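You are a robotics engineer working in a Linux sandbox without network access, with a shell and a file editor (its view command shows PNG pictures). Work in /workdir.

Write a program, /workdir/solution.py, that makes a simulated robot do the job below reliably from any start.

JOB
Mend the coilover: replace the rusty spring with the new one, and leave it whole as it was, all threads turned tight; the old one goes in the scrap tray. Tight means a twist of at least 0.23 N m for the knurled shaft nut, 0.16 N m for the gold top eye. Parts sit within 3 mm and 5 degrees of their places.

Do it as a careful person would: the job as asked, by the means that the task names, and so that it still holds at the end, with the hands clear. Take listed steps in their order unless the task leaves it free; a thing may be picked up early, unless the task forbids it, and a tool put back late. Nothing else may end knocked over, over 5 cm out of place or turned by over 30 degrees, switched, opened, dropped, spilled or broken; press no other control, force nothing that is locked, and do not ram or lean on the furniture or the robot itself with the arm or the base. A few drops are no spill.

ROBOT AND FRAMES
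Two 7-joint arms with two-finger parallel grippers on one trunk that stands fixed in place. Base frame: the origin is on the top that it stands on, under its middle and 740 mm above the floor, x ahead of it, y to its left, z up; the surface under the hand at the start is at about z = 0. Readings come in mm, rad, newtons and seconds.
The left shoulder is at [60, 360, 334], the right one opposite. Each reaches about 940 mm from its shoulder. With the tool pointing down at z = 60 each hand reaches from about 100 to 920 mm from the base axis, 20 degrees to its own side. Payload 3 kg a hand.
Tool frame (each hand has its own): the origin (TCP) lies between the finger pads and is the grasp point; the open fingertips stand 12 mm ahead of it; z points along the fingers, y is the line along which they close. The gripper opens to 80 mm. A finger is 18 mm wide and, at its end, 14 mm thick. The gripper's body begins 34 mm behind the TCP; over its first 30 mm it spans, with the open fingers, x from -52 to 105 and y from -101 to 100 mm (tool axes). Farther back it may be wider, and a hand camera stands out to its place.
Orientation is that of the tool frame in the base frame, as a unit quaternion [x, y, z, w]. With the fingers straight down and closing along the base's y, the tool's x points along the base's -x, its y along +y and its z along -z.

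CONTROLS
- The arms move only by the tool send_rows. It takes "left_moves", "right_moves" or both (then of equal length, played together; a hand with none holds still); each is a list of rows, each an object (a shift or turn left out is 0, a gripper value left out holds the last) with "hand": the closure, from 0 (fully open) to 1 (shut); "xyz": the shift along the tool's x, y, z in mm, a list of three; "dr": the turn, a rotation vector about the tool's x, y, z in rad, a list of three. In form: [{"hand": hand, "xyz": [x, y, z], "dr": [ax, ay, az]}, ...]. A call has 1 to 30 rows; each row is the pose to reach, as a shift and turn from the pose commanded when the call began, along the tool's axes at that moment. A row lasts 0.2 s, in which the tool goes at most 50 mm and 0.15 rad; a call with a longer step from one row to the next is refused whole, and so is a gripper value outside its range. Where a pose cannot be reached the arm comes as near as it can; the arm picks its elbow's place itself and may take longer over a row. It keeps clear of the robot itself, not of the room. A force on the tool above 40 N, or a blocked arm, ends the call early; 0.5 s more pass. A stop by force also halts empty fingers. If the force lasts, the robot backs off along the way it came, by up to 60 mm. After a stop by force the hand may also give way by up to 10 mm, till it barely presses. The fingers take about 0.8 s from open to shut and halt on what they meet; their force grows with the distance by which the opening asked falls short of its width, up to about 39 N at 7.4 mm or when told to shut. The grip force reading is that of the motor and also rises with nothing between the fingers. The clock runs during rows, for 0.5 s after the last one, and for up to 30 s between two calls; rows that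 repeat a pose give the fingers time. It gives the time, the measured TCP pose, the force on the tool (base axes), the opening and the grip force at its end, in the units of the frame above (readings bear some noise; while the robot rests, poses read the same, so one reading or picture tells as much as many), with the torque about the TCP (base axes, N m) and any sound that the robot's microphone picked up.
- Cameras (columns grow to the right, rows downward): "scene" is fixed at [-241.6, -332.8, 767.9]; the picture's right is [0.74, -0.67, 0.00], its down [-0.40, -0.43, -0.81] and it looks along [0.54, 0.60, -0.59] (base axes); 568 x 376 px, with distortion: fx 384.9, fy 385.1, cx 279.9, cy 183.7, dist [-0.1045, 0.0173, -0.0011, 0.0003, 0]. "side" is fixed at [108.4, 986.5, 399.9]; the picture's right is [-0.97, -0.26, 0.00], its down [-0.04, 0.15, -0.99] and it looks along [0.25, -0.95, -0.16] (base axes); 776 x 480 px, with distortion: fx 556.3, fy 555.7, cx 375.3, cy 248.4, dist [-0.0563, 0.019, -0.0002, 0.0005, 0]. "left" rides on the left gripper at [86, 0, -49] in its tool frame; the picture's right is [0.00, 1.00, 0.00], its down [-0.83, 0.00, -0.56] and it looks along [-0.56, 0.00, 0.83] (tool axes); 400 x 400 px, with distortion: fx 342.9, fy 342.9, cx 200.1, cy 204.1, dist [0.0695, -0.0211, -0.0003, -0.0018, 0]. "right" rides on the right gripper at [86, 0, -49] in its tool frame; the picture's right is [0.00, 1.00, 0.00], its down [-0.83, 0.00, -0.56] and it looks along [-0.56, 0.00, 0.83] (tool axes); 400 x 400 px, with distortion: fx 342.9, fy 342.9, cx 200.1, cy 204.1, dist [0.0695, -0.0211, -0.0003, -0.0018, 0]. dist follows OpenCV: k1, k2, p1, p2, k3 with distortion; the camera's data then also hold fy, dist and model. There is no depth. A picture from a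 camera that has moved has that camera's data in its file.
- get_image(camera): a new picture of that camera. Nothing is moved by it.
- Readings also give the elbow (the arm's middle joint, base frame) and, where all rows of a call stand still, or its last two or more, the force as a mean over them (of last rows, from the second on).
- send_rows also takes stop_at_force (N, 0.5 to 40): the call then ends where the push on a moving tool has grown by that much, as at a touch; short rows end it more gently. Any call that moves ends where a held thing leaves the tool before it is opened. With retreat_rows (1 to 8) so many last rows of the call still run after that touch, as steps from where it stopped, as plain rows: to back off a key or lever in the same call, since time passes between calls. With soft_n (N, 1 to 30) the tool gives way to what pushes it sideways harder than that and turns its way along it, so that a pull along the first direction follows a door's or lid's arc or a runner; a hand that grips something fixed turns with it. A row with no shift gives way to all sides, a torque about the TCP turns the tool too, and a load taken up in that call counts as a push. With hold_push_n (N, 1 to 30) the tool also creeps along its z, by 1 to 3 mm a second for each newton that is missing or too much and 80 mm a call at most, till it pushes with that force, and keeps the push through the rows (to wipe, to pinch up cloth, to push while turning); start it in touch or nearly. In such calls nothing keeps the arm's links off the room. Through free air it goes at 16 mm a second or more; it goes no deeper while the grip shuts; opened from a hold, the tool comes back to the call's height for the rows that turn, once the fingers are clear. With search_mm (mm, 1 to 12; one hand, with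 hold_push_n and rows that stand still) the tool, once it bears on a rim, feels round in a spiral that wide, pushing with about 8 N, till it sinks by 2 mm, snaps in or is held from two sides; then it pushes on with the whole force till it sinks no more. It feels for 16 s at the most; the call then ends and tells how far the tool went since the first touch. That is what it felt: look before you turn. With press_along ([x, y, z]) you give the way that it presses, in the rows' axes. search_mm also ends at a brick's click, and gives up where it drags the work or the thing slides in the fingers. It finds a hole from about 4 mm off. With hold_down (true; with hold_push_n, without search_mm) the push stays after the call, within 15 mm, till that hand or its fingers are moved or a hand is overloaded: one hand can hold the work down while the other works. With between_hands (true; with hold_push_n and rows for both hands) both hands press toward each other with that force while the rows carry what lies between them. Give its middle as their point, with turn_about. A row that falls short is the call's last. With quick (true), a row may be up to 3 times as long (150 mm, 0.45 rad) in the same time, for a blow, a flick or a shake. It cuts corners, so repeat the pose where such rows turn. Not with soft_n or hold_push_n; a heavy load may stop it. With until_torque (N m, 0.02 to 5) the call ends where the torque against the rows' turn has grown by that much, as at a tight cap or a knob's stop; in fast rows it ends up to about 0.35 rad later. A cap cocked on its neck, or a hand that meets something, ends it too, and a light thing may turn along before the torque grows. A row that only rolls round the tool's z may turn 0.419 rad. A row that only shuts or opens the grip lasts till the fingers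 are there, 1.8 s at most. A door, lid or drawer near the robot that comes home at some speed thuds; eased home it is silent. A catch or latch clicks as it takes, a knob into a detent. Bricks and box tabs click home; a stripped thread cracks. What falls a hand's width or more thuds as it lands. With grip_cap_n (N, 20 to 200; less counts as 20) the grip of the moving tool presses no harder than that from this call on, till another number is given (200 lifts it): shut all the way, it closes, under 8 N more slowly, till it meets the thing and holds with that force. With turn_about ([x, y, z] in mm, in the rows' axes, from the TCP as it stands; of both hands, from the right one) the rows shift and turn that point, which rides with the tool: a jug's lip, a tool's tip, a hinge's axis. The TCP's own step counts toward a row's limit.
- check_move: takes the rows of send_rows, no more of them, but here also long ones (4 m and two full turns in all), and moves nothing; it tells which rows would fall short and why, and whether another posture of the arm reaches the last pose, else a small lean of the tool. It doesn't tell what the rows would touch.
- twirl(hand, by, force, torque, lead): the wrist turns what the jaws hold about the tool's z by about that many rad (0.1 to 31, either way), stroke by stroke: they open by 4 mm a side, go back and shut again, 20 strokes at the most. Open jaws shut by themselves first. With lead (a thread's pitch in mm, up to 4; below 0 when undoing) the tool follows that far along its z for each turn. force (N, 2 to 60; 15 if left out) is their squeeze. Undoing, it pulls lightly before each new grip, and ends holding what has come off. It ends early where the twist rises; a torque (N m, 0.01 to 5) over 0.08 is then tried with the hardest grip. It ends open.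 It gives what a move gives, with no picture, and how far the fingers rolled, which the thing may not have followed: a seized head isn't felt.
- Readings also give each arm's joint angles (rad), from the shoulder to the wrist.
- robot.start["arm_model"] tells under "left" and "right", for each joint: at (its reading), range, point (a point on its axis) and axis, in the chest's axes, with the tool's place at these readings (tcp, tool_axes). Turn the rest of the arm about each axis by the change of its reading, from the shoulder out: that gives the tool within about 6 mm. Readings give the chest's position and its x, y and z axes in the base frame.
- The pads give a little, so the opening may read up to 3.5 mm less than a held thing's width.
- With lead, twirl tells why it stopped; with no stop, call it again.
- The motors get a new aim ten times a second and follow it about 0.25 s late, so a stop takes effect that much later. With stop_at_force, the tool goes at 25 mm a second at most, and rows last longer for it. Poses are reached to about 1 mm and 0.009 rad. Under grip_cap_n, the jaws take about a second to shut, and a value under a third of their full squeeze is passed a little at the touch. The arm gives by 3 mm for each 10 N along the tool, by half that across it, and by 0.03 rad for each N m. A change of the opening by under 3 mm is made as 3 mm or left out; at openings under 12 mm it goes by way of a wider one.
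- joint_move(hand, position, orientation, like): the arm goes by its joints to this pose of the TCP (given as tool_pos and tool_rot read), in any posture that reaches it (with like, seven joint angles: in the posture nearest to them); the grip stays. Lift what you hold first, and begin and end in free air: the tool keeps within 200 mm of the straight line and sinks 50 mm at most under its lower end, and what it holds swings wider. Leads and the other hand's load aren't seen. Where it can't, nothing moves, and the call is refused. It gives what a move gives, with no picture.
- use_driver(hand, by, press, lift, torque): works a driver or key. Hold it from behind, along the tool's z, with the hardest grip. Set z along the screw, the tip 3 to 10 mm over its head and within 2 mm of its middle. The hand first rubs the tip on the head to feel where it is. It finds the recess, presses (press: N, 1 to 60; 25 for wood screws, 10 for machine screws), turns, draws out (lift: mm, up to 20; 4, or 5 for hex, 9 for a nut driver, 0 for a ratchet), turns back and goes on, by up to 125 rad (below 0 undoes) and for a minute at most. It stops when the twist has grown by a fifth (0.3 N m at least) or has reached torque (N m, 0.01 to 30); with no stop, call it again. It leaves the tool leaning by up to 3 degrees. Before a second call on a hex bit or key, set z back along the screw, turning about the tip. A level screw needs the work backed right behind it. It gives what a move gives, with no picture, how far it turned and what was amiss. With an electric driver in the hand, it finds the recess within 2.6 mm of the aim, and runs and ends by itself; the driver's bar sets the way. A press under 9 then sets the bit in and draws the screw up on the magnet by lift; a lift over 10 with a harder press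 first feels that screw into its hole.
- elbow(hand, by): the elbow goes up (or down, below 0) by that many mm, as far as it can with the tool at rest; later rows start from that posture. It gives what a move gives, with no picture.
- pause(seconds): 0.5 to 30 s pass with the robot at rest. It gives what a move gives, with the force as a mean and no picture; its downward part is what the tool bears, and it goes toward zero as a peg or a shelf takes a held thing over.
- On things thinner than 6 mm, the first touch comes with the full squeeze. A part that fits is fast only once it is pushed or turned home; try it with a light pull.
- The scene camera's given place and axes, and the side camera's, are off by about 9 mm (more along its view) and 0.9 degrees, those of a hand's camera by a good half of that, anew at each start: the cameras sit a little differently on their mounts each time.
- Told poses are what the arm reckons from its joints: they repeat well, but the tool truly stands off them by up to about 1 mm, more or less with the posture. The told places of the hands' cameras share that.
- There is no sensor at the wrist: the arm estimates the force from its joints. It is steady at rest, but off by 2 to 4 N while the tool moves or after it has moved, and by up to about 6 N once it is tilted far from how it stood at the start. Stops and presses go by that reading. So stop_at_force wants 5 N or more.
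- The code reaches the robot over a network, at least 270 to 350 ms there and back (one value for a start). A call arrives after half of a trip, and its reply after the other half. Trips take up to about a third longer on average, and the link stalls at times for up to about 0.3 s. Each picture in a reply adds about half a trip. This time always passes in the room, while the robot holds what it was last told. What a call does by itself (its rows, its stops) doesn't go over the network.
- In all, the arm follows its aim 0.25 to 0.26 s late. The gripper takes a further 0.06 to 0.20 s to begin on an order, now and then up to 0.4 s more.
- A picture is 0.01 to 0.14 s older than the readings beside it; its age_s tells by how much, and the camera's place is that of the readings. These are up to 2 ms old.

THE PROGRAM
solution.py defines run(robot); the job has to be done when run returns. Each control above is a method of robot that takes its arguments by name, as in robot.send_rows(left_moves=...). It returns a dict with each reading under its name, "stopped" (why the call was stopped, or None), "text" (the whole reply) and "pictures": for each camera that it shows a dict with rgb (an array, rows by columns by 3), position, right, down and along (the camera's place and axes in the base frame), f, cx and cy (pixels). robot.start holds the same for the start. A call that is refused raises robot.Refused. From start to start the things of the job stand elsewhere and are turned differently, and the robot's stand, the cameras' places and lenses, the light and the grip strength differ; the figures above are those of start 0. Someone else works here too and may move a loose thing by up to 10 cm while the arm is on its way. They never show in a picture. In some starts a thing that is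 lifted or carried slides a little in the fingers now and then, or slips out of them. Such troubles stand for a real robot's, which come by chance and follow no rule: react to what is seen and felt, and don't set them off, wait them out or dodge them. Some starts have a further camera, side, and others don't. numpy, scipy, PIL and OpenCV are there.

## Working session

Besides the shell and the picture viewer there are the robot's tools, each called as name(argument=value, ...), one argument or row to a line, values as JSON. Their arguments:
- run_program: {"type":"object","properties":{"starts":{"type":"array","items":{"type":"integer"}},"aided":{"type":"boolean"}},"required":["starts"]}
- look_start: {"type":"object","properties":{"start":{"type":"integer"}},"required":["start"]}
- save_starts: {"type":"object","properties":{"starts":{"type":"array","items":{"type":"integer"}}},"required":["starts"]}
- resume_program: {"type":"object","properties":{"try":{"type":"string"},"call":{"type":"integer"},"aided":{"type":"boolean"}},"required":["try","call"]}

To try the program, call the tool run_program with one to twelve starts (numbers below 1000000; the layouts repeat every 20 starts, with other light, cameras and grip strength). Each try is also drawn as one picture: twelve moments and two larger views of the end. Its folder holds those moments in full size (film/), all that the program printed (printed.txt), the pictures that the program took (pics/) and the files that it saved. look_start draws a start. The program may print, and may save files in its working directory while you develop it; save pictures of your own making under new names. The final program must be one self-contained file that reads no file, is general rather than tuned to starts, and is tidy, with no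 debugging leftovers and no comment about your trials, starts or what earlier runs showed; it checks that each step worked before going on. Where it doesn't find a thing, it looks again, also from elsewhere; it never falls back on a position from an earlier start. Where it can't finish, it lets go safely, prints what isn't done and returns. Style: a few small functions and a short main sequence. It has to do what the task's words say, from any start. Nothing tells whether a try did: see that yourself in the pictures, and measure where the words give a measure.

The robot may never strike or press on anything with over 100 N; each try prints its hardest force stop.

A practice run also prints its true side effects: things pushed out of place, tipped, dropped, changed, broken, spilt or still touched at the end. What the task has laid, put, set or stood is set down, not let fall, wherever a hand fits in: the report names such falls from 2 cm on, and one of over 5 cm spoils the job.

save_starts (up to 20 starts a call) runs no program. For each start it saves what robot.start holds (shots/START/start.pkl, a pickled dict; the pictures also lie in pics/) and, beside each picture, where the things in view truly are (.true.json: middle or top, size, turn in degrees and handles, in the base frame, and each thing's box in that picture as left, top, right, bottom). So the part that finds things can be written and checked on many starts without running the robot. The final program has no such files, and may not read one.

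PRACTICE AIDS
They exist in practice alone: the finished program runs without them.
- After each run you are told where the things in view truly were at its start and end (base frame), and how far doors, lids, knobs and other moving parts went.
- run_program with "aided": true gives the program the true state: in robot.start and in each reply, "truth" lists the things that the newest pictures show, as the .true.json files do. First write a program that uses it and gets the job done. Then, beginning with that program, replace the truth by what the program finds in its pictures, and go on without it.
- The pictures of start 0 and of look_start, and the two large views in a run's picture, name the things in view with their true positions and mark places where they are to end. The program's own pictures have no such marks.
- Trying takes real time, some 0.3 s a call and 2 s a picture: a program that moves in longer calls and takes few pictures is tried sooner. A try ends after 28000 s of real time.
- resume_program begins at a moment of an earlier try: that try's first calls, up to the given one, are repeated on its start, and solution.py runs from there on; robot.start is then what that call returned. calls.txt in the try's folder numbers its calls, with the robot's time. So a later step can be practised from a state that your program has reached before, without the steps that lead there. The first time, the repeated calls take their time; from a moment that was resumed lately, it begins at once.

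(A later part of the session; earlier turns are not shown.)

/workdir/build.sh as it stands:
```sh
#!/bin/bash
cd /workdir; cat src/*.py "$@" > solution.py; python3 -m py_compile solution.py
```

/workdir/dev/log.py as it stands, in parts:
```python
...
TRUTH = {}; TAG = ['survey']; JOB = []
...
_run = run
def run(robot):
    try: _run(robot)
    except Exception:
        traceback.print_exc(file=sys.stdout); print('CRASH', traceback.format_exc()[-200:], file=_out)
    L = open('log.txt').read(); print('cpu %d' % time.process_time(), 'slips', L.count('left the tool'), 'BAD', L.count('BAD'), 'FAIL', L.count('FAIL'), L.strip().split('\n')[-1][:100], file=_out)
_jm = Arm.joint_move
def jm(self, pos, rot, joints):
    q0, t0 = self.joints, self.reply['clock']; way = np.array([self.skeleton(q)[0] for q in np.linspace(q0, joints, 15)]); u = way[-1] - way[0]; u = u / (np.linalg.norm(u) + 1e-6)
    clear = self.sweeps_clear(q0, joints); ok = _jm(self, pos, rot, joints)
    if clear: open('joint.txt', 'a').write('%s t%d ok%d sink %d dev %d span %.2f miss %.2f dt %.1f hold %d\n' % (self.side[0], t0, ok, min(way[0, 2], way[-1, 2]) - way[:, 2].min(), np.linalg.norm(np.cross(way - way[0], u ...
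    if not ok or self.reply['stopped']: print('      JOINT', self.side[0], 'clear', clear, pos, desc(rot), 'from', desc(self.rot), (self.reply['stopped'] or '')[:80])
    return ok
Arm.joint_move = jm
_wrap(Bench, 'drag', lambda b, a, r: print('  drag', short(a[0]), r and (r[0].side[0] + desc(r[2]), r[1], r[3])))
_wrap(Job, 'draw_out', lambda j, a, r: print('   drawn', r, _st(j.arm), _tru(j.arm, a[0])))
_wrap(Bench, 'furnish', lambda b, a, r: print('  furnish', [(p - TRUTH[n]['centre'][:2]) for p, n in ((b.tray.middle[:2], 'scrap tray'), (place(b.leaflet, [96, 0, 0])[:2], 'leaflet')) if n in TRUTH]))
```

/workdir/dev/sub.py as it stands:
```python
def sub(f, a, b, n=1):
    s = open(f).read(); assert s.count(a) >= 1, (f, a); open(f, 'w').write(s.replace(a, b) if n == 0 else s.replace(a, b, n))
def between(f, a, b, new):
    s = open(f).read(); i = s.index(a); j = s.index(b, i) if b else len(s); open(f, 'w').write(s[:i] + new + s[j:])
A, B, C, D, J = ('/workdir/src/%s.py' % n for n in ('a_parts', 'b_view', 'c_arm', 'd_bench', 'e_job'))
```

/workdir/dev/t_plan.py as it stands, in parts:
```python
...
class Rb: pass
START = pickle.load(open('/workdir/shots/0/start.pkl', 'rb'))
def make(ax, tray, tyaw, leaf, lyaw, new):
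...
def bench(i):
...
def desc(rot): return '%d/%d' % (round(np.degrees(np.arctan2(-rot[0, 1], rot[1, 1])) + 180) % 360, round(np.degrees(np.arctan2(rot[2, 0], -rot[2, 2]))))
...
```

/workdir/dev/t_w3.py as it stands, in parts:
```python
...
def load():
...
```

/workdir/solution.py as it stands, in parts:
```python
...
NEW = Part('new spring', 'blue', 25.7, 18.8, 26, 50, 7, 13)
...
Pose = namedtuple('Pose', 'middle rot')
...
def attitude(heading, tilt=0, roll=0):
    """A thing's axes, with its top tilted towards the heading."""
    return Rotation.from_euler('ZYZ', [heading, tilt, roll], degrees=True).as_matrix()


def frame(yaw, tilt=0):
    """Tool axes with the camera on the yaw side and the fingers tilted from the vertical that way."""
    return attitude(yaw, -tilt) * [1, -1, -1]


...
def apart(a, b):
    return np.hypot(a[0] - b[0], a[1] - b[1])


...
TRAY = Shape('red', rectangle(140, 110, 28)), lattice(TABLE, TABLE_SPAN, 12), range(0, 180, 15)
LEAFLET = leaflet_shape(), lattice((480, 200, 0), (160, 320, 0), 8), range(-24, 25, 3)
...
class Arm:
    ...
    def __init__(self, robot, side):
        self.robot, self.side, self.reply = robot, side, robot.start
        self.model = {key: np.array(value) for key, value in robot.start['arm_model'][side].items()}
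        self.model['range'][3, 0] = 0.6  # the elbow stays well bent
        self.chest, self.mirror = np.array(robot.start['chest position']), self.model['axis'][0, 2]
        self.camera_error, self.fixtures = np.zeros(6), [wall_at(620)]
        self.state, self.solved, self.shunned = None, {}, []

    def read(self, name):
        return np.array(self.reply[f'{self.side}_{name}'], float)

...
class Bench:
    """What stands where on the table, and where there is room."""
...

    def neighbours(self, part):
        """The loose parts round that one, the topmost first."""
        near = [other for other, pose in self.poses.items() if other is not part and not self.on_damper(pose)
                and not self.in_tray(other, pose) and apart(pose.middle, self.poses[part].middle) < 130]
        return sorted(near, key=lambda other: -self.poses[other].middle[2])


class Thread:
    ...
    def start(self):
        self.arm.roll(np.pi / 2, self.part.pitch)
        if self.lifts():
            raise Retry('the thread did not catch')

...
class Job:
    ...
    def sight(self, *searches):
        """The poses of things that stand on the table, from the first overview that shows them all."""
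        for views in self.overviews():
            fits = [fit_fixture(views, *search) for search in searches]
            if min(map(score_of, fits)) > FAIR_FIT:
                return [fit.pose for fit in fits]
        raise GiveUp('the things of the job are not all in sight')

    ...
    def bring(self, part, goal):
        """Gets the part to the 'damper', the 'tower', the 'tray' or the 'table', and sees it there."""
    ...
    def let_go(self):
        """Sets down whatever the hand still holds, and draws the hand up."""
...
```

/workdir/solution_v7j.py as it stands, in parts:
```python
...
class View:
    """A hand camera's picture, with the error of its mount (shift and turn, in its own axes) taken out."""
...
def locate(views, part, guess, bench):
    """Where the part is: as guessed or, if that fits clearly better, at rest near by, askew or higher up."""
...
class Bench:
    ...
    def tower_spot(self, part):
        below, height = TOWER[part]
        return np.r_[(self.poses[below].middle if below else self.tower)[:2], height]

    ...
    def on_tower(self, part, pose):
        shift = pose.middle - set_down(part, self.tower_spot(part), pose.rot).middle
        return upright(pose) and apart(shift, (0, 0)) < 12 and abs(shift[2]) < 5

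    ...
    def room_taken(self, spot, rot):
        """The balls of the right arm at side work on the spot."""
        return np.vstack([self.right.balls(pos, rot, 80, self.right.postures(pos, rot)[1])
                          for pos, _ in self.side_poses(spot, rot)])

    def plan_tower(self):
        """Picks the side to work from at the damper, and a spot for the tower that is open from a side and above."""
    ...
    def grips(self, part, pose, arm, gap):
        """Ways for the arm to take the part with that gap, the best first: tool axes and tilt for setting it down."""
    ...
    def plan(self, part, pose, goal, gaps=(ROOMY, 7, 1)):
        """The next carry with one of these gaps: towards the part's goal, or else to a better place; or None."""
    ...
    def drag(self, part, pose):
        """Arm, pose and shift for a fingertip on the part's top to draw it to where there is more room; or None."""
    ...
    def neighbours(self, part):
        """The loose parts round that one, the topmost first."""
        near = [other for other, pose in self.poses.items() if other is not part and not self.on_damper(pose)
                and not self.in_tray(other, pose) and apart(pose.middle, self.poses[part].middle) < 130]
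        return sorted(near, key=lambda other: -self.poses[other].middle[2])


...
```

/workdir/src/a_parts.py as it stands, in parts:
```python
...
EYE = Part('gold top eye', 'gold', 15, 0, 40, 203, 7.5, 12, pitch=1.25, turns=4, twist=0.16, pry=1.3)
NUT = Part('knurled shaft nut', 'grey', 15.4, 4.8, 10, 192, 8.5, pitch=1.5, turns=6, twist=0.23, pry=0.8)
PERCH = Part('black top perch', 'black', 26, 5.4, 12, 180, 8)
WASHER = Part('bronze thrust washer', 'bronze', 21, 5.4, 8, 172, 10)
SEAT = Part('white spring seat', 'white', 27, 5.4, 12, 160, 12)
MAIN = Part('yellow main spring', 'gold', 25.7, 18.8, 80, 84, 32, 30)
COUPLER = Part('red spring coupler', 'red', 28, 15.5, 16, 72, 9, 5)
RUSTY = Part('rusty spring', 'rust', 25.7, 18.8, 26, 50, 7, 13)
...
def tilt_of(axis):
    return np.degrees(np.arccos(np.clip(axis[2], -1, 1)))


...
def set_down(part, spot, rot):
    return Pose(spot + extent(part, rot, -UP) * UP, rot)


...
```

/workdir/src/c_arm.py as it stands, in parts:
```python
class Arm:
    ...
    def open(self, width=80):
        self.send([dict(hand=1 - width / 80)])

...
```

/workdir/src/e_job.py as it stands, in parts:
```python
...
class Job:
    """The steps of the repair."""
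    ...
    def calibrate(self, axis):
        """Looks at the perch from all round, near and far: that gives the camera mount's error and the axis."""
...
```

run_program(
  starts=[504,505,506,507,508,509,510,511,512,513,514,515],
)

```text
start 504: the program ran to its end; ended at 1602 s after 782 calls; force stops 1, the hardest at 40 N; side effects: none; picture: runs/070_start504/film.png
truly, at the start (base frame, mm): new spring middle [360.0, 290.0, 13.0], turned -143.0 degrees; red spring coupler middle [368.0, 70.0, 80.0], turned -90.0 degrees; yellow main spring middle [368.0, 70.0, 124.0], turned -90.0 degrees; white spring seat middle [368.0, 70.0, 166.0], turned -90.0 degrees; bronze thrust washer middle [368.0, 70.0, 176.0], turned -90.0 degrees; black top perch middle [368.0, 70.0, 186.0], turned -90.0 degrees; knurled shaft nut middle [368.0, 70.0, 197.0], turned -90.0 degrees; gold top eye middle [368.0, 70.0, 223.0], turned -90.0 degrees; rusty spring middle [368.0, 70.0, 63.0], turned -90.0 degrees; leaflet middle [575.0, 350.0, 133.0], turned -103.0 degrees
truly, at the end (base frame, mm): new spring middle [368.0, 71.0, 63.0], turned -142.0 degrees; red spring coupler middle [368.0, 70.0, 80.0], turned -90.0 degrees; yellow main spring middle [368.0, 71.0, 124.0], turned -91.0 degrees; white spring seat middle [368.0, 70.0, 166.0], turned -106.0 degrees; bronze thrust washer middle [368.0, 71.0, 176.0], turned -92.0 degrees; black top perch middle [368.0, 70.0, 186.0], turned -93.0 degrees; knurled shaft nut middle [368.0, 70.0, 197.0], turned -107.0 degrees; gold top eye middle [368.0, 70.0, 223.0], turned -92.0 degrees; rusty spring middle [469.0, -255.0, 17.0], turned -120.0 degrees
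The coilover is mended.

start 505: the program ran to its end; ended at 1899 s after 871 calls; force stops 0; side effects: none; picture: runs/070_start505/film.png
truly, at the start (base frame, mm): new spring middle [329.0, 255.0, 13.0], turned -34.0 degrees; red spring coupler middle [368.0, 120.0, 80.0], turned -90.0 degrees; yellow main spring middle [368.0, 120.0, 124.0], turned -90.0 degrees; white spring seat middle [368.0, 120.0, 166.0], turned -90.0 degrees; bronze thrust washer middle [368.0, 120.0, 176.0], turned -90.0 degrees; black top perch middle [368.0, 120.0, 186.0], turned -90.0 degrees; knurled shaft nut middle [368.0, 120.0, 197.0], turned -90.0 degrees; gold top eye middle [368.0, 120.0, 223.0], turned -90.0 degrees; rusty spring middle [368.0, 120.0, 63.0], turned -90.0 degrees; scrap top [438.0, -118.0, 4.0], turned -54.0 degrees; leaflet middle [546.0, 401.0, 133.0], turned -90.0 degrees
truly, at the end (base frame, mm): new spring middle [368.0, 120.0, 63.0], turned -33.0 degrees; red spring coupler middle [368.0, 120.0, 80.0], turned -93.0 degrees; yellow main spring middle [368.0, 120.0, 124.0], turned -91.0 degrees; white spring seat middle [368.0, 120.0, 166.0], turned -122.0 degrees; bronze thrust washer middle [368.0, 119.0, 176.0], turned -92.0 degrees; black top perch middle [368.0, 120.0, 186.0], turned -93.0 degrees; knurled shaft nut middle [368.0, 120.0, 197.0], turned -99.0 degrees; gold top eye middle [368.0, 120.0, 223.0], turned -91.0 degrees; rusty spring middle [434.0, -113.0, 17.0], turned -180.0 degrees; scrap top [438.0, -118.0, 4.0], turned -54.0 degrees; leaflet middle [546.0, 401.0, 133.0], turned -90.0 degrees; scrap tray middle [438.0, -118.0, 14.0], turned -54.0 degrees
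gold top eye: it slipped out of the fingers
The coilover is mended.

start 506: the program ran to its end; ended at 1675 s after 838 calls; force stops 0; side effects: none; picture: runs/070_start506/film.png
truly, at the start (base frame, mm): new spring middle [293.0, 332.0, 13.0], turned -109.0 degrees; red spring coupler middle [318.0, 170.0, 80.0], turned -90.0 degrees; yellow main spring middle [318.0, 170.0, 124.0], turned -90.0 degrees; white spring seat middle [318.0, 170.0, 166.0], turned -90.0 degrees; bronze thrust washer middle [318.0, 170.0, 176.0], turned -90.0 degrees; black top perch middle [318.0, 170.0, 186.0], turned -90.0 degrees; knurled shaft nut middle [318.0, 170.0, 197.0], turned -90.0 degrees; gold top eye middle [318.0, 170.0, 223.0], turned -90.0 degrees; rusty spring middle [318.0, 170.0, 63.0], turned -90.0 degrees; scrap top [271.0, -96.0, 4.0], turned -82.0 degrees; leaflet middle [570.0, 284.0, 133.0], turned -95.0 degrees
truly, at the end (base frame, mm): new spring middle [317.0, 170.0, 63.0], turned 144.0 degrees; red spring coupler middle [318.0, 170.0, 80.0], turned -98.0 degrees; yellow main spring middle [317.0, 170.0, 124.0], turned -89.0 degrees; white spring seat middle [318.0, 170.0, 166.0], turned -94.0 degrees; bronze thrust washer middle [318.0, 170.0, 176.0], turned -95.0 degrees; black top perch middle [318.0, 170.0, 186.0], turned -96.0 degrees; knurled shaft nut middle [318.0, 170.0, 197.0], turned -134.0 degrees; gold top eye middle [318.0, 170.0, 223.0], turned -92.0 degrees; rusty spring middle [271.0, -96.0, 17.0], turned -135.0 degrees; scrap top [271.0, -96.0, 4.0], turned -82.0 degrees; leaflet middle [570.0, 284.0, 133.0], turned -95.0 degrees
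new spring: the arm did not get there
gold top eye: the thread did not catch
The coilover is mended.

start 507: the program ran to its end; ended at 1683 s after 812 calls; force stops 1, the hardest at 40 N; side effects: none; picture: runs/070_start507/film.png
truly, at the start (base frame, mm): new spring middle [320.0, 423.0, 13.0], turned 24.0 degrees; red spring coupler middle [368.0, 220.0, 80.0], turned -90.0 degrees; yellow main spring middle [368.0, 220.0, 124.0], turned -90.0 degrees; white spring seat middle [368.0, 220.0, 166.0], turned -90.0 degrees; bronze thrust washer middle [368.0, 220.0, 176.0], turned -90.0 degrees; black top perch middle [368.0, 220.0, 186.0], turned -90.0 degrees; knurled shaft nut middle [368.0, 220.0, 197.0], turned -90.0 degrees; gold top eye middle [368.0, 220.0, 223.0], turned -90.0 degrees; rusty spring middle [368.0, 220.0, 63.0], turned -90.0 degrees; scrap top [429.0, -75.0, 4.0], turned -118.0 degrees
truly, at the end (base frame, mm): new spring middle [368.0, 221.0, 63.0], turned 18.0 degrees; red spring coupler middle [368.0, 220.0, 80.0], turned -103.0 degrees; yellow main spring middle [368.0, 220.0, 124.0], turned -93.0 degrees; white spring seat middle [368.0, 220.0, 166.0], turned -90.0 degrees; bronze thrust washer middle [369.0, 220.0, 176.0], turned -63.0 degrees; black top perch middle [368.0, 220.0, 186.0], turned -108.0 degrees; knurled shaft nut middle [368.0, 220.0, 197.0], turned -96.0 degrees; gold top eye middle [368.0, 220.0, 223.0], turned -92.0 degrees; rusty spring middle [428.0, -73.0, 17.0], turned -73.0 degrees; scrap top [429.0, -75.0, 4.0], turned -118.0 degrees; leaflet middle [573.0, 277.0, 133.0], turned -76.0 degrees
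white spring seat: it slipped out of the fingers
gold top eye: the thread did not catch
The coilover is mended.

start 508: the program ran to its end; ended at 2356 s after 1024 calls; force stops 0; side effects: none; picture: runs/070_start508/film.png
truly, at the start (base frame, mm): new spring middle [284.0, 224.0, 13.0], turned 17.0 degrees; red spring coupler middle [318.0, 120.0, 80.0], turned -90.0 degrees; yellow main spring middle [318.0, 120.0, 124.0], turned -90.0 degrees; white spring seat middle [318.0, 120.0, 166.0], turned -90.0 degrees; bronze thrust washer middle [318.0, 120.0, 176.0], turned -90.0 degrees; black top perch middle [318.0, 120.0, 186.0], turned -90.0 degrees; knurled shaft nut middle [318.0, 120.0, 197.0], turned -90.0 degrees; gold top eye middle [318.0, 120.0, 223.0], turned -90.0 degrees; rusty spring middle [318.0, 120.0, 63.0], turned -90.0 degrees; scrap top [514.0, -128.0, 4.0], turned -92.0 degrees; leaflet middle [507.0, 319.0, 133.0], turned -98.0 degrees; scrap tray middle [514.0, -128.0, 14.0], turned -92.0 degrees
truly, at the end (base frame, mm): new spring middle [318.0, 120.0, 63.0], turned -164.0 degrees; red spring coupler middle [318.0, 120.0, 80.0], turned -91.0 degrees; yellow main spring middle [318.0, 120.0, 124.0], turned -91.0 degrees; white spring seat middle [318.0, 120.0, 166.0], turned -107.0 degrees; bronze thrust washer middle [318.0, 120.0, 176.0], turned -93.0 degrees; black top perch middle [318.0, 120.0, 186.0], turned -46.0 degrees; knurled shaft nut middle [318.0, 120.0, 197.0], turned -140.0 degrees; gold top eye middle [318.0, 120.0, 223.0], turned -91.0 degrees; rusty spring middle [514.0, -127.0, 17.0], turned -150.0 degrees; scrap top [514.0, -128.0, 4.0], turned -92.0 degrees; leaflet middle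 [507.0, 319.0, 133.0], turned -98.0 degrees
knurled shaft nut: it slipped out of the fingers
rusty spring: it slipped out of the fingers
new spring: it slipped out of the fingers
knurled shaft nut: the thread did not catch
knurled shaft nut: the thread did not catch
The coilover is mended.

start 509: the program ran to its end; ended at 2001 s after 920 calls; force stops 0; side effects: none; picture: runs/070_start509/film.png
truly, at the start (base frame, mm): new spring middle [228.0, 49.0, 13.0], turned -161.0 degrees; red spring coupler middle [318.0, 70.0, 80.0], turned -90.0 degrees; yellow main spring middle [318.0, 70.0, 124.0], turned -90.0 degrees; white spring seat middle [318.0, 70.0, 166.0], turned -90.0 degrees; bronze thrust washer middle [318.0, 70.0, 176.0], turned -90.0 degrees; black top perch middle [318.0, 70.0, 186.0], turned -90.0 degrees; knurled shaft nut middle [318.0, 70.0, 197.0], turned -90.0 degrees; gold top eye middle [318.0, 70.0, 223.0], turned -90.0 degrees; rusty spring middle [318.0, 70.0, 63.0], turned -90.0 degrees; scrap top [349.0, -222.0, 4.0], turned -51.0 degrees; leaflet middle [544.0, 363.0, 133.0], turned -83.0 degrees
truly, at the end (base frame, mm): new spring middle [318.0, 70.0, 63.0], turned -87.0 degrees; red spring coupler middle [318.0, 70.0, 80.0], turned -105.0 degrees; yellow main spring middle [319.0, 70.0, 124.0], turned -91.0 degrees; white spring seat middle [318.0, 70.0, 166.0], turned -134.0 degrees; bronze thrust washer middle [318.0, 70.0, 176.0], turned -93.0 degrees; black top perch middle [318.0, 70.0, 186.0], turned -94.0 degrees; knurled shaft nut middle [318.0, 70.0, 197.0], turned -109.0 degrees; gold top eye middle [318.0, 70.0, 223.0], turned -91.0 degrees; rusty spring middle [362.0, -209.0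, 17.0], turned -120.0 degrees; scrap top [349.0, -222.0, 4.0], turned -51.0 degrees
red spring coupler: it slipped out of the fingers
white spring seat: it slipped out of the fingers
The coilover is mended.

start 510: the program ran to its end; ended at 1672 s after 808 calls; force stops 0; side effects: none; picture: runs/070_start510/film.png
truly, at the start (base frame, mm): new spring middle [161.0, 217.0, 13.0], turned -167.0 degrees; red spring coupler middle [268.0, 120.0, 80.0], turned -90.0 degrees; yellow main spring middle [268.0, 120.0, 124.0], turned -90.0 degrees; white spring seat middle [268.0, 120.0, 166.0], turned -90.0 degrees; black top perch middle [268.0, 120.0, 186.0], turned -90.0 degrees; knurled shaft nut middle [268.0, 120.0, 197.0], turned -90.0 degrees; gold top eye middle [268.0, 120.0, 223.0], turned -90.0 degrees; rusty spring middle [268.0, 120.0, 63.0], turned -90.0 degrees; scrap top [251.0, -237.0, 4.0], turned -104.0 degrees
truly, at the end (base frame, mm): new spring middle [268.0, 120.0, 63.0], turned 176.0 degrees; red spring coupler middle [268.0, 120.0, 80.0], turned -93.0 degrees; yellow main spring middle [268.0, 121.0, 124.0], turned -92.0 degrees; white spring seat middle [268.0, 120.0, 166.0], turned -91.0 degrees; black top perch middle [268.0, 120.0, 186.0], turned -78.0 degrees; knurled shaft nut middle [268.0, 120.0, 197.0], turned -102.0 degrees; gold top eye middle [268.0, 120.0, 223.0], turned 89.0 degrees; rusty spring middle [251.0, -234.0, 17.0], turned -75.0 degrees; scrap top [251.0, -237.0, 4.0], turned -104.0 degrees; leaflet middle [537.0, 322.0, 133.0], turned -86.0 degrees
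white spring seat: it slipped out of the fingers
gold top eye: the fingers did not get it squarely
The coilover is mended.

start 511: the program ran to its end; ended at 1614 s after 784 calls; force stops 0; side effects: none; picture: runs/070_start511/film.png
truly, at the start (base frame, mm): new spring middle [282.0, 338.0, 13.0], turned -160.0 degrees; red spring coupler middle [368.0, 120.0, 80.0], turned -90.0 degrees; yellow main spring middle [368.0, 120.0, 124.0], turned -90.0 degrees; white spring seat middle [368.0, 120.0, 166.0], turned -90.0 degrees; bronze thrust washer middle [368.0, 120.0, 176.0], turned -90.0 degrees; black top perch middle [368.0, 120.0, 186.0], turned -90.0 degrees; knurled shaft nut middle [368.0, 120.0, 197.0], turned -90.0 degrees; gold top eye middle [368.0, 120.0, 223.0], turned -90.0 degrees; rusty spring middle [368.0, 120.0, 63.0], turned -90.0 degrees; scrap top [363.0, -121.0, 4.0], turned -114.0 degrees; leaflet middle [554.0, 213.0, 133.0], turned -81.0 degrees
truly, at the end (base frame, mm): new spring middle [368.0, 120.0, 63.0], turned 52.0 degrees; red spring coupler middle [368.0, 120.0, 80.0], turned -89.0 degrees; yellow main spring middle [368.0, 121.0, 124.0], turned -86.0 degrees; white spring seat middle [368.0, 120.0, 166.0], turned -92.0 degrees; bronze thrust washer middle [369.0, 120.0, 176.0], turned -92.0 degrees; black top perch middle [368.0, 119.0, 186.0], turned -92.0 degrees; knurled shaft nut middle [368.0, 120.0, 197.0], turned -96.0 degrees; gold top eye middle [368.0, 120.0, 223.0], turned -91.0 degrees; rusty spring middle [365.0, -117.0, 17.0], turned -60.0 degrees; scrap top [363.0, -121.0, 4.0], turned -114.0 degrees; leaflet middle [554.0, 213.0, 133.0], turned -81.0 degrees; scrap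 tray middle [363.0, -121.0, 14.0], turned -114.0 degrees
new spring: the arm did not get there
The coilover is mended.

start 512: the program ran to its end; ended at 1618 s after 791 calls; force stops 0; side effects: none; picture: runs/070_start512/film.png
truly, at the start (base frame, mm): new spring middle [246.0, 149.0, 13.0], turned 56.0 degrees; red spring coupler middle [318.0, 20.0, 80.0], turned -90.0 degrees; yellow main spring middle [318.0, 20.0, 124.0], turned -90.0 degrees; white spring seat middle [318.0, 20.0, 166.0], turned -90.0 degrees; black top perch middle [318.0, 20.0, 186.0], turned -90.0 degrees; knurled shaft nut middle [318.0, 20.0, 197.0], turned -90.0 degrees; gold top eye middle [318.0, 20.0, 223.0], turned -90.0 degrees; rusty spring middle [318.0, 20.0, 63.0], turned -90.0 degrees; scrap top [283.0, -164.0, 4.0], turned -90.0 degrees; leaflet middle [546.0, 268.0, 133.0], turned -92.0 degrees
truly, at the end (base frame, mm): new spring middle [318.0, 20.0, 63.0], turned 55.0 degrees; red spring coupler middle [318.0, 20.0, 80.0], turned -93.0 degrees; yellow main spring middle [319.0, 20.0, 124.0], turned -91.0 degrees; white spring seat middle [318.0, 20.0, 166.0], turned -105.0 degrees; black top perch middle [318.0, 20.0, 186.0], turned -108.0 degrees; knurled shaft nut middle [318.0, 20.0, 197.0], turned -66.0 degrees; gold top eye middle [318.0, 20.0, 223.0], turned -91.0 degrees; rusty spring middle [285.0, -161.0, 17.0], turned -150.0 degrees; scrap top [283.0, -164.0, 4.0], turned -90.0 degrees; scrap tray middle [283.0, -164.0, 14.0], turned -90.0 degrees; leaflet middle [546.0, 268.0, 133.0], turned -92.0 degrees
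The coilover is mended.

start 513: the program ran to its end; ended at 1606 s after 787 calls; force stops 0; side effects: none; picture: runs/070_start513/film.png
truly, at the start (base frame, mm): new spring middle [343.0, 136.0, 13.0], turned -154.0 degrees; red spring coupler middle [368.0, 20.0, 80.0], turned -90.0 degrees; yellow main spring middle [368.0, 20.0, 124.0], turned -90.0 degrees; white spring seat middle [368.0, 20.0, 166.0], turned -90.0 degrees; bronze thrust washer middle [368.0, 20.0, 176.0], turned -90.0 degrees; black top perch middle [368.0, 20.0, 186.0], turned -90.0 degrees; knurled shaft nut middle [368.0, 20.0, 197.0], turned -90.0 degrees; gold top eye middle [368.0, 20.0, 223.0], turned -90.0 degrees; rusty spring middle [368.0, 20.0, 63.0], turned -90.0 degrees; scrap top [393.0, -186.0, 4.0], turned -90.0 degrees; leaflet middle [581.0, 182.0, 133.0], turned -88.0 degrees
truly, at the end (base frame, mm): new spring middle [368.0, 20.0, 63.0], turned -163.0 degrees; red spring coupler middle [368.0, 20.0, 80.0], turned -99.0 degrees; yellow main spring middle [368.0, 21.0, 124.0], turned -91.0 degrees; white spring seat middle [368.0, 20.0, 166.0], turned -76.0 degrees; bronze thrust washer middle [368.0, 21.0, 176.0], turned -92.0 degrees; black top perch middle [368.0, 20.0, 186.0], turned 73.0 degrees; knurled shaft nut middle [368.0, 20.0, 197.0], turned -97.0 degrees; gold top eye middle [368.0, 20.0, 223.0], turned -92.0 degrees; rusty spring middle [398.0, -183.0, 17.0], turned -150.0 degrees; scrap top [393.0, -186.0, 4.0], turned -90.0 degrees; leaflet middle [581.0, 182.0, 133.0], turned -88.0 degrees; scrap tray middle [393.0, -186.0, 14.0], turned -90.0 degrees
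The coilover is mended.

start 514: the program ran to its end; ended at 1359 s after 576 calls; force stops 0; side effects: co rusty was dropped, not set down; picture: runs/070_start514/film.png
truly, at the start (base frame, mm): new spring middle [195.0, 153.0, 13.0], turned 146.0 degrees; red spring coupler middle [268.0, 20.0, 80.0], turned -90.0 degrees; yellow main spring middle [268.0, 20.0, 124.0], turned -90.0 degrees; white spring seat middle [268.0, 20.0, 166.0], turned -90.0 degrees; bronze thrust washer middle [268.0, 20.0, 176.0], turned -90.0 degrees; black top perch middle [268.0, 20.0, 186.0], turned -90.0 degrees; knurled shaft nut middle [268.0, 20.0, 197.0], turned -90.0 degrees; gold top eye middle [268.0, 20.0, 223.0], turned -90.0 degrees; rusty spring middle [268.0, 20.0, 63.0], turned -90.0 degrees; scrap top [443.0, -282.0, 4.0], turned -106.0 degrees; leaflet middle [492.0, 84.0, 133.0], turned -78.0 degrees
truly, at the end (base frame, mm): 
rusty spring: it slipped out of the fingers
Not done: the yellow main spring cannot be found.

start 515: the program ran to its end; ended at 1843 s after 866 calls; force stops 0; side effects: none; picture: runs/070_start515/film.png
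truly, at the start (base frame, mm): new spring middle [211.0, 135.0, 13.0], turned -122.0 degrees; red spring coupler middle [318.0, 70.0, 80.0], turned -90.0 degrees; yellow main spring middle [318.0, 70.0, 124.0], turned -90.0 degrees; white spring seat middle [318.0, 70.0, 166.0], turned -90.0 degrees; bronze thrust washer middle [318.0, 70.0, 176.0], turned -90.0 degrees; black top perch middle [318.0, 70.0, 186.0], turned -90.0 degrees; knurled shaft nut middle [318.0, 70.0, 197.0], turned -90.0 degrees; gold top eye middle [318.0, 70.0, 223.0], turned -90.0 degrees; rusty spring middle [318.0, 70.0, 63.0], turned -90.0 degrees; scrap top [407.0, -168.0, 4.0], turned -123.0 degrees; leaflet middle [601.0, 276.0, 133.0], turned -97.0 degrees
truly, at the end (base frame, mm): new spring middle [319.0, 70.0, 63.0], turned -43.0 degrees; red spring coupler middle [318.0, 70.0, 80.0], turned -97.0 degrees; yellow main spring middle [318.0, 70.0, 124.0], turned -93.0 degrees; white spring seat middle [318.0, 70.0, 166.0], turned -91.0 degrees; bronze thrust washer middle [318.0, 70.0, 176.0], turned -92.0 degrees; black top perch middle [319.0, 70.0, 186.0], turned -93.0 degrees; knurled shaft nut middle [318.0, 70.0, 197.0], turned -96.0 degrees; gold top eye middle [318.0, 70.0, 223.0], turned -91.0 degrees; rusty spring middle [410.0, -167.0, 17.0], turned -46.0 degrees; scrap top [407.0, -168.0, 4.0], turned -123.0 degrees; scrap tray middle [407.0, -168.0, 14.0], turned -123.0 degrees
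yellow main spring: it does not go down to its place
new spring: it slipped out of the fingers
The coilover is mended.
```

```bash
cd /workdir; cmp solution.py solution_v7j.py && echo same; ls runs/070_start514/pics | grep -c png; ls runs/070_start514/pics | head -4; ls runs/070_start514/film; grep -n get_image runs/070_start514/calls.txt | awk -F'[: ]' '{printf "%s@%d ", $2, $3}'
```

```text
same
104
000_left.json
000_left.png
000_right.json
000_right.png
00_0s.png
01_41s.png
02_91s.png
03_141s.png
04_203s.png
05_322s.png
06_447s.png
07_697s.png
08_817s.png
09_971s.png
10_1209s.png
11_1359s.png
5@7 7@10 9@13 11@18 14@23 17@26 21@35 23@37 26@42 28@44 31@46 33@48 36@52 38@57 40@60 42@62 44@70 47@81 51@91 55@103 59@111 133@245 137@254 140@260 144@269 243@437 247@447 251@455 255@464 271@501 275@512 279@524 283@533 299@575 303@583 307@593 311@602 328@655 332@664 336@677 338@679 351@710 353@711 357@721 359@723 372@752 374@754 378@763 380@765 393@795 395@797 400@808 405@819 418@853 423@869 427@883 432@899 437@938 439@940 442@975 444@977 448@986 450@988 452@991 454@998 456@1001 458@1003 461@1019 465@1034 469@1045 473@1055 477@1071 481@1086 484@1095 486@1098 489@1101 492@1116 497@1128 502@1143 507@1159 511@1170 515@1185 518@1191 520@1194 522@1197 525@1209 529@1218 533@1232 537@1247 541@1264 545@1279 548@1288 550@1291 552@1294 555@1299 559@1308 562@1318 566@1333 570@1346 574@1353 
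```

View /workdir/runs/070_start514/film.png

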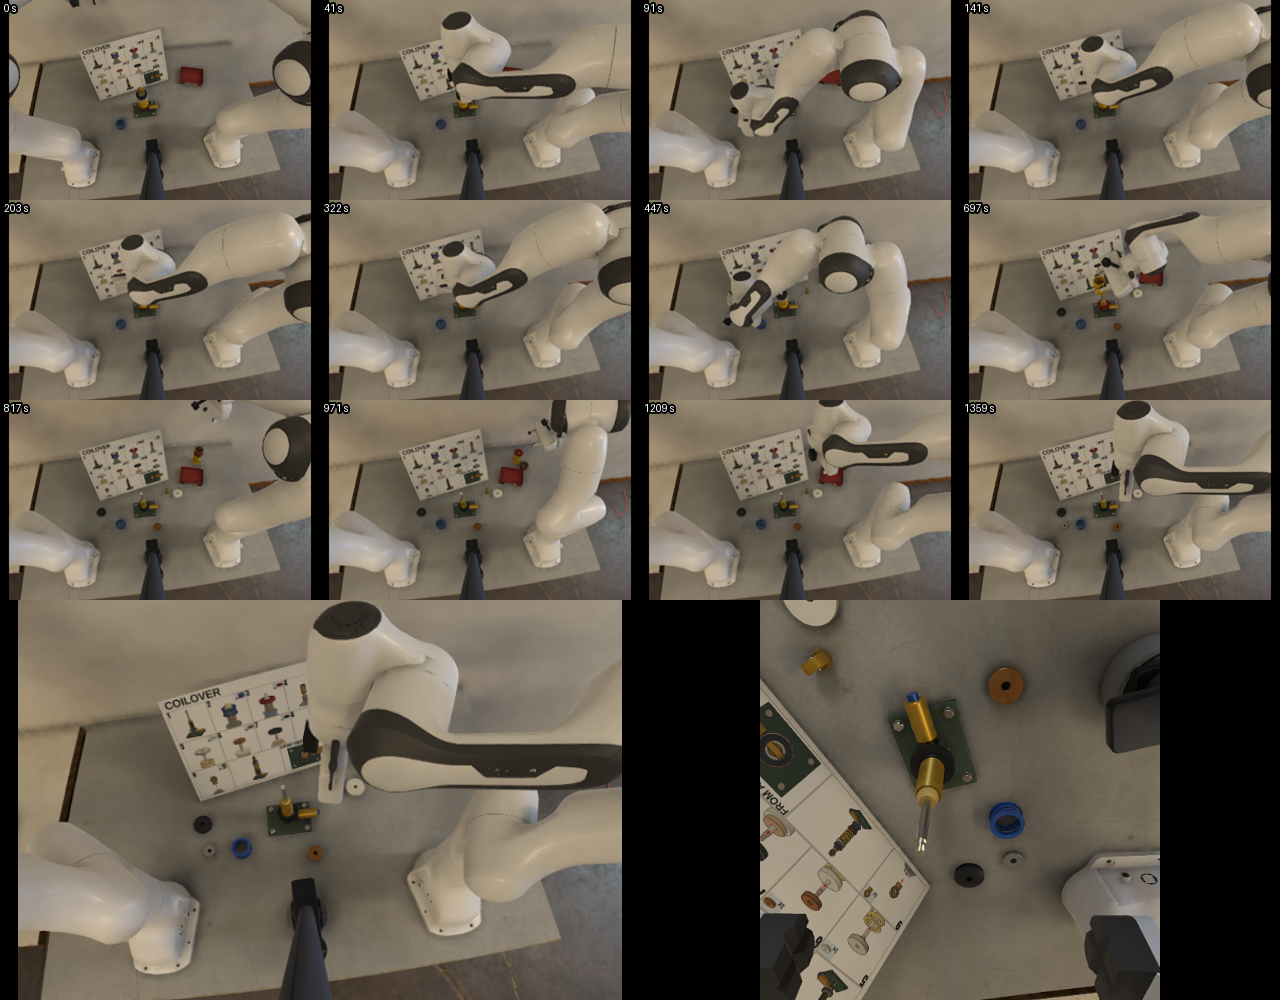

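```bash
cd /workdir; ls runs/070_start514/pics/*_right.png | sed 's/.*\///; s/_right.png//' | tr '\n' ' '; python3 - <<'E'
import cv2,glob,numpy as np
F=sorted(glob.glob('runs/070_start514/pics/*_right.png'))
calls=[l.split() for l in open('runs/070_start514/calls.txt') if 'get_image' in l]
print(len(F),len(calls))
sel=[k for k,c in enumerate(calls) if 860<float(c[1])<1090][:20]
ims=[]
for k in sel:
    im=cv2.resize(cv2.imread(F[k+len(F)-len(calls)]),(300,300)); cv2.putText(im,'%s t%s'%(F[k+len(F)-len(calls)][-13:-10],calls[k][1]),(3,14),0,.5,(255,255,255),1); ims.append(im)
while len(ims)%5: ims.append(0*ims[0])
cv2.imwrite('m.png',np.vstack([np.hstack(ims[k:k+5]) for k in range(0,len(ims),5)]))
E
```

```text
000 006 008 011 014 018 021 026 028 032 034 038 040 044 047 049 052 055 059 065 070 075 162 166 170 174 282 287 291 295 313 317 322 326 343 348 352 356 374 379 383 385 399 401 405 407 421 423 427 429 443 445 450 456 469 475 479 484 490 492 496 498 502 504 506 508 510 512 515 520 524 528 532 537 540 542 545 548 553 558 564 568 572 575 577 579 583 587 591 595 599 604 607 609 611 614 618 621 625 630 634 101 100
```

View /workdir/m.png

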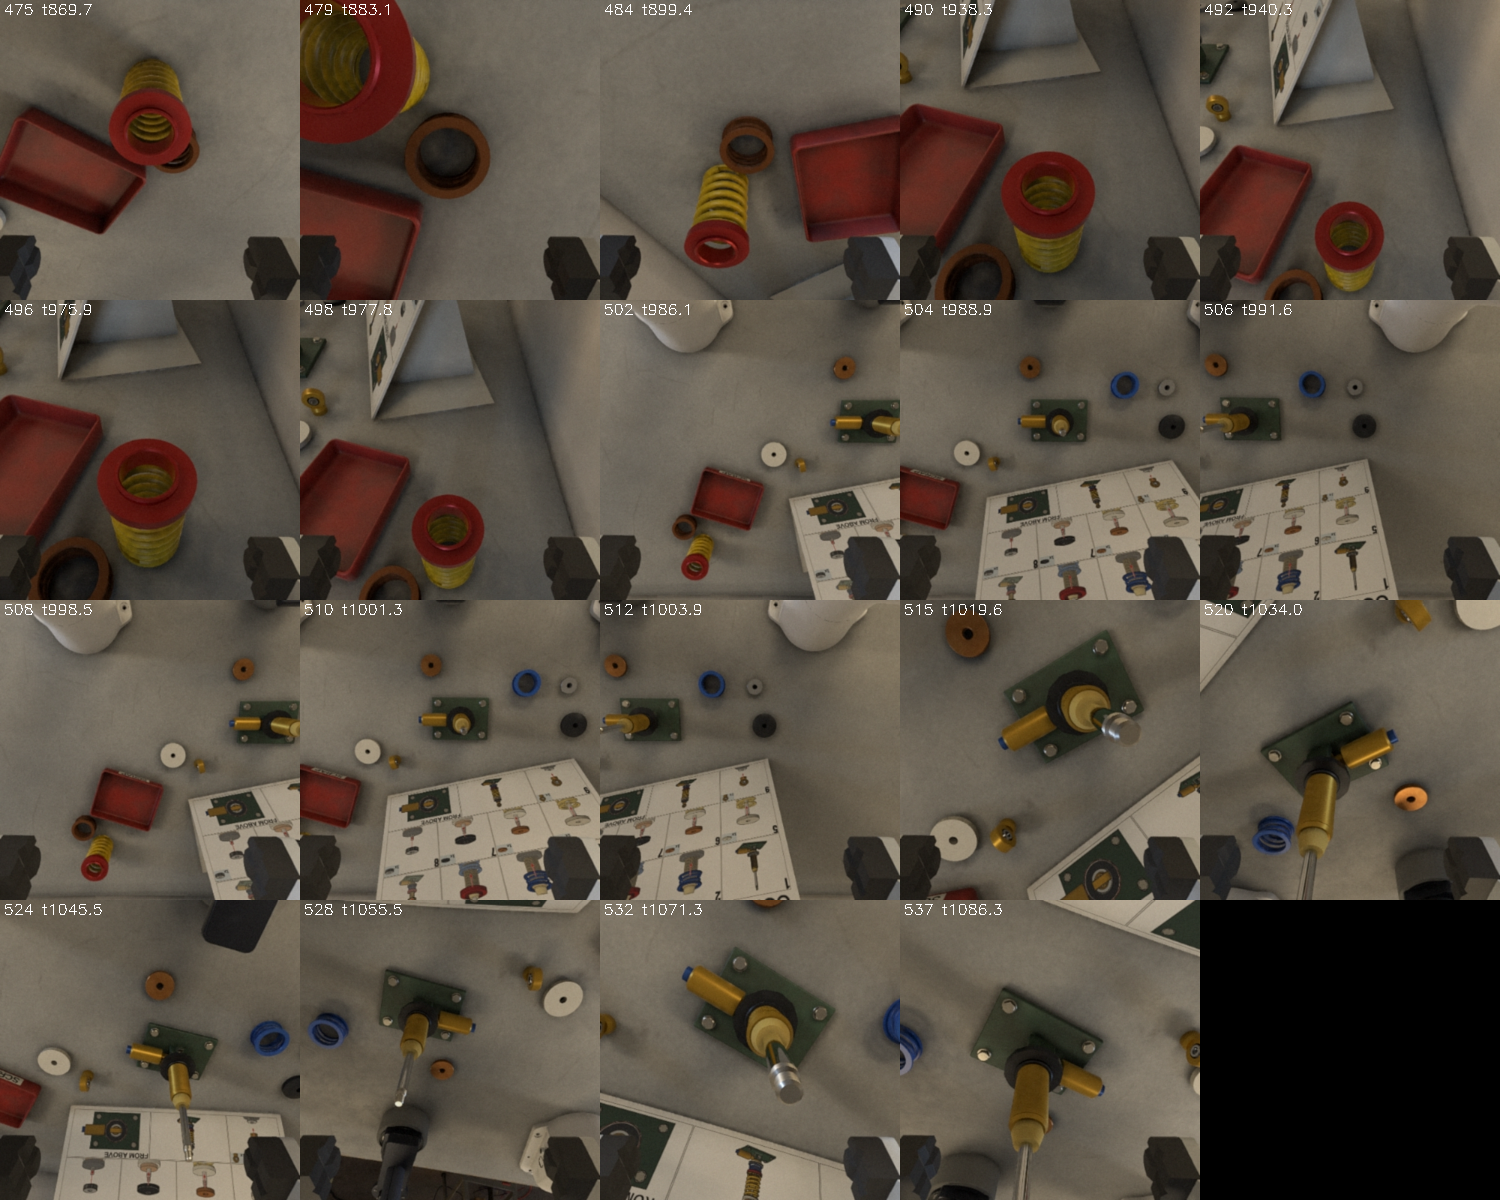

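```bash
cd /workdir/dev; cat ../runs/070_start514/pics/490_right.json | head -c 600; echo; cat > t_514.py <<'E'
from t_plan import *
np.set_printoptions(precision=1, suppress=True)
D = '/workdir/runs/070_start514/pics/'
def pic(n):
    j = json.load(open(D + '%03d_right.json' % n)); j = {k: np.array(v) if isinstance(v, list) else v for k, v in j.items()}
    j['rgb'] = cv2.imread(D + '%03d_right.png' % n)[..., ::-1].copy(); return j
b, R, L = bench(14)
cal = iter([14, 18, 21, 26, 28, 32, 34, 38, 40, 44])
job = Job.__new__(Job); job.right = R; R.reach = lambda *a, **k: None; R.view = lambda: View(pic(next(cal)), np.zeros(6))
print('axis', job.calibrate(b.axis), R.camera_error)
V = lambda *ns: [View(pic(n), R.camera_error) for n in ns]
b.plan_tower(); print('tower', b.tower, desc(b.tower_side))
for p, at in ((EYE, (390, -90)), (NUT, (180, 210)), (PERCH, (250, 230)), (WASHER, (160, -30)), (SEAT, (370, -140))): b.poses[p] = set_down(p, np.r_[at, 0.], np.eye(3))
def show(tag, p, ns, guess=None):
    f = locate(V(*ns), p, guess or b.poses[p], b); print(tag, p.name, ns, '%.2f' % f.score, f.pose.middle, 'tilt %d' % tilt_of(f.pose.rot[:, 2]), 'on_tower', b.on_tower(p, f.pose)); return f.pose
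if __name__ == '__main__':
    b.poses[MAIN] = set_down(MAIN, b.tower, np.eye(3)); b.poses[MAIN] = show('put', MAIN, (399, 401))
    b.poses[COUPLER] = set_down(COUPLER, b.tower_spot(COUPLER), np.eye(3)); b.poses[COUPLER] = show('put', COUPLER, (421, 423))
    show('later', COUPLER, (490, 492)); show('later', COUPLER, (496, 498)); show('later', MAIN, (490, 492)); show('later', MAIN, (496, 498))
    for n in (399, 421, 443, 450, 456, 469, 475, 479, 484, 490, 496): print(n, pic(n)['position'], pic(n)['along'].round(2))
E
OMP_NUM_THREADS=1 python3 t_514.py; sed -n 381,444p ../runs/070_start514/calls.txt | awk '{printf "%s:%s%s ", $1, $2, ($4=="get_image"?"I":($4=="joint_move"?"J":""))}'
```

```text
{"position": [559.2, -416.2, 221.8], "right": [1.0, 0.0014, 0.0005], "down": [0.0014, -0.7899, -0.6133], "along": [-0.0005, 0.6133, -0.7899], "f": 342.9, "cx": 200.1, "cy": 204.1, "fy": 342.9, "dist": [0.0695, -0.0211, -0.0003, -0.0018, 0], "model": "radial", "age_s": 0.103}
axis [267.4  21.5   0. ] [ 3.5  1.  -2.1 -0.  -0.  -0. ]
tower [ 560 -360    0] 90/72
put yellow main spring (399, 401) 0.79 [ 559.7 -340.4   40. ] tilt 0 on_tower False
put red spring coupler (421, 423) 0.70 [ 559.3 -340.3   84. ] tilt 0 on_tower True
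later red spring coupler (490, 492) 0.69 [ 560.7 -340.5   84. ] tilt 0 on_tower True
later red spring coupler (496, 498) 0.69 [ 560.4 -340.7   84. ] tilt 0 on_tower True
later yellow main spring (490, 492) 0.17 [ 583.  -342.7   28.4] tilt 85 on_tower False
later yellow main spring (496, 498) 0.12 [ 561.2 -344.    30.9] tilt 7 on_tower False
399 [ 559.7 -415.5  209.7] [ 0.   0.6 -0.8]
421 [ 559.9 -416.7  222.4] [-0.   0.6 -0.8]
443 [ 558.5 -415.5  243.9] [-0.   0.6 -0.8]
450 [ 559.  -423.8  237.2] [-0.   0.6 -0.8]
456 [ 536.5 -254.8  238.4] [ 0.1 -0.5 -0.8]
469 [ 484.5 -381.   237.8] [ 0.5  0.3 -0.8]
475 [ 642.5 -315.   237.5] [-0.5 -0.1 -0.8]
479 [ 552.3 -376.7  172.4] [-0.2 -0.  -1. ]
484 [ 440.7 -494.9  223.6] [ 0.3  0.5 -0.8]
490 [ 559.2 -416.2  221.8] [-0.   0.6 -0.8]
496 [ 559.1 -417.1  209.5] [ 0.   0.6 -0.8]
381:767.8 382:769.0 383:770.0 384:774.5 385:776.4 386:783.2 387:784.3 388:787.9 389:789.6 390:792.6 391:793.9 392:795.1 393:795.4I 394:796.8 395:797.2I 396:800.7 397:802.3 398:806.6J 399:808.5 400:808.8I 401:810.7 402:812.4 403:817.3J 404:819.1 405:819.4I 406:821.8 407:823.6 408:825.3 409:830.2J 410:832.2 411:836.7 412:838.6 413:840.3 414:841.9 415:843.5 416:846.2 417:852.9 418:853.1I 419:855.1 420:856.9 421:861.8J 422:869.4 423:869.7I 424:872.9 425:874.8 426:882.8 427:883.1I 428:885.8 429:887.0 430:890.8J 431:899.0 432:899.4I 433:922.8 434:924.1 435:927.8J 436:938.0 437:938.3I 438:939.9 439:940.3I 440:971.5 441:975.6 442:975.9I 443:977.5 444:977.8I 
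```

```bash
cd /workdir/dev; cat > t_514b.py <<'E'
from t_514 import *
b.tower = np.array([560., -340, 0]); b.side_room = np.vstack([b.room_taken(b.axis, b.damper_side), b.room_taken(b.tower, b.tower_side)])
b.poses[MAIN] = set_down(MAIN, b.tower, np.eye(3)); b.poses[COUPLER] = set_down(COUPLER, b.tower_spot(COUPLER), np.eye(3))
b.poses[RUSTY] = show('fell', RUSTY, (479, 484), set_down(RUSTY, np.array([520., -385, 0]), np.eye(3)))
def d(c): return c and f'{c.arm.side[0]}{desc(c.rot)} > {c.spot} {desc(c.put_rot)}'
def t(tag, f):
    t0 = time.time(); r = f(); print(tag, r, '%.0fs' % (time.time() - t0), flush=True)
t('rusty tray', lambda: d(b.plan(RUSTY, b.poses[RUSTY], 'tray')))
t('coupler grips', lambda: [(g, [desc(r) for r, _ in b.grips(COUPLER, b.poses[COUPLER], R, g)][:8]) for g in (16, 7)])
t('coupler aside', lambda: d(b.plan(COUPLER, b.poses[COUPLER], 'table')))
t('rusty ease', lambda: d(b.plan(RUSTY, b.poses[RUSTY], 'table', (-2, -7))))
t('drag', lambda: (lambda r: r and (desc(r[2]), r[1], r[3]))(b.drag(RUSTY, b.poses[RUSTY])))
print([p.name for p in b.neighbours(RUSTY)])
E
OMP_NUM_THREADS=1 python3 t_514b.py
```

```text
axis [267.4  21.5   0. ] [ 3.5  1.  -2.1 -0.  -0.  -0. ]
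tower [ 560 -360    0] 90/72
fell rusty spring (479, 484) 0.55 [ 509.8 -378.    13. ] tilt 0 on_tower False
rusty tray None 21s
coupler grips [(16, ['270/0', '255/0', '285/0', '240/0', '300/0', '225/0', '315/0', '210/0']), (7, ['270/0', '255/0', '285/0', '240/0', '300/0', '225/0', '315/0', '210/0'])] 1s
coupler aside r270/0 > [300 300   0] 300/0 13s
rusty ease r345/20 > [300 300   0] 0/20 12s
drag ('45/35', array([ 510.2, -367.6,   41. ]), array([ -0., -50.,   0.])) 0s
['red spring coupler', 'yellow main spring']
```

```bash
cd /workdir; python3 - <<'E'
exec(open('dev/sub.py').read())
sub(D, '''    def neighbours(self, part):
        """The loose parts round that one, the topmost first."""
''', '''    def covered(self, part):
        """Whether another part stands on that one."""
        middle = self.poses[part].middle
        return any(apart(pose.middle, middle) < 15 and pose.middle[2] > middle[2] + 4 for pose in self.poses.values())

    def neighbours(self, part):
        """The loose parts round that one, the topmost first; each only if nothing stands on it by then."""
''')
sub(D, '''        return sorted(near, key=lambda other: -self.poses[other].middle[2])
''', '''        near.sort(key=lambda other: -self.poses[other].middle[2])
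        return (other for other in near if not self.covered(other))
''')
E
cd dev; OMP_NUM_THREADS=1 python3 -c "
from t_514 import *
print(list(R.camera_error.round(5)))" | tail -1 > /tmp/ce.txt; cd ..; cat /tmp/ce.txt
python3 - <<'E'
import pickle,re
ce=re.sub(r'np.float64\(([^)]*)\)',r'\1',open('/tmp/ce.txt').read().strip())
S=pickle.load(open('shots/0/start.pkl','rb'))
import numpy as np
am={s:{k:np.array(v).tolist() for k,v in m.items()} for s,m in S['arm_model'].items() if s in('left','right')}
open('dev/res514.py','w').write(f'''
def run(robot):
    robot.start.setdefault('arm_model', {am!r}); robot.start.setdefault('chest position', [0, 0, 334.])
    job = Job(robot); job.right.camera_error = np.array({ce})
    try:
        tray, leaflet = job.sight(TRAY, LEAFLET)
        b = job.bench = Bench(job.right, job.left, np.array([267.4, 21.5, 0]), tray, leaflet, 698)
        b.tower, b.tower_side, b.damper_side = np.array([560., -340, 0]), frame(90, 72), frame(105, 72)
        b.side_room = np.vstack([b.room_taken(b.axis, b.damper_side), b.room_taken(b.tower, b.tower_side)])
        for p in (EYE, NUT, PERCH, WASHER, SEAT, MAIN, COUPLER, RUSTY, NEW):
            t = TRUTH[p.name]; b.poses[p] = Pose(np.array(t['centre'], float), attitude(t['yaw'])); print(p.name, t['centre'])
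        job.setbacks = 1
        job.bring(RUSTY, 'tray')
        for part in (NEW, COUPLER, MAIN, SEAT, WASHER, PERCH, NUT, EYE):
            job.bring(part, 'damper')
        print('The coilover is mended.', file=_out)
    except Exception:
        traceback.print_exc(file=sys.stdout); print(traceback.format_exc()[-300:], file=_out)
    finally:
        job.let_go()
''')
E
./build.sh dev/log.py dev/res514.py; awk 'length>120' src/*.py | wc -l
```

```text
[np.float64(3.5093), np.float64(0.97905), np.float64(-2.08698), np.float64(-0.00371), np.float64(-0.00438), np.float64(-0.00347)]
0
```

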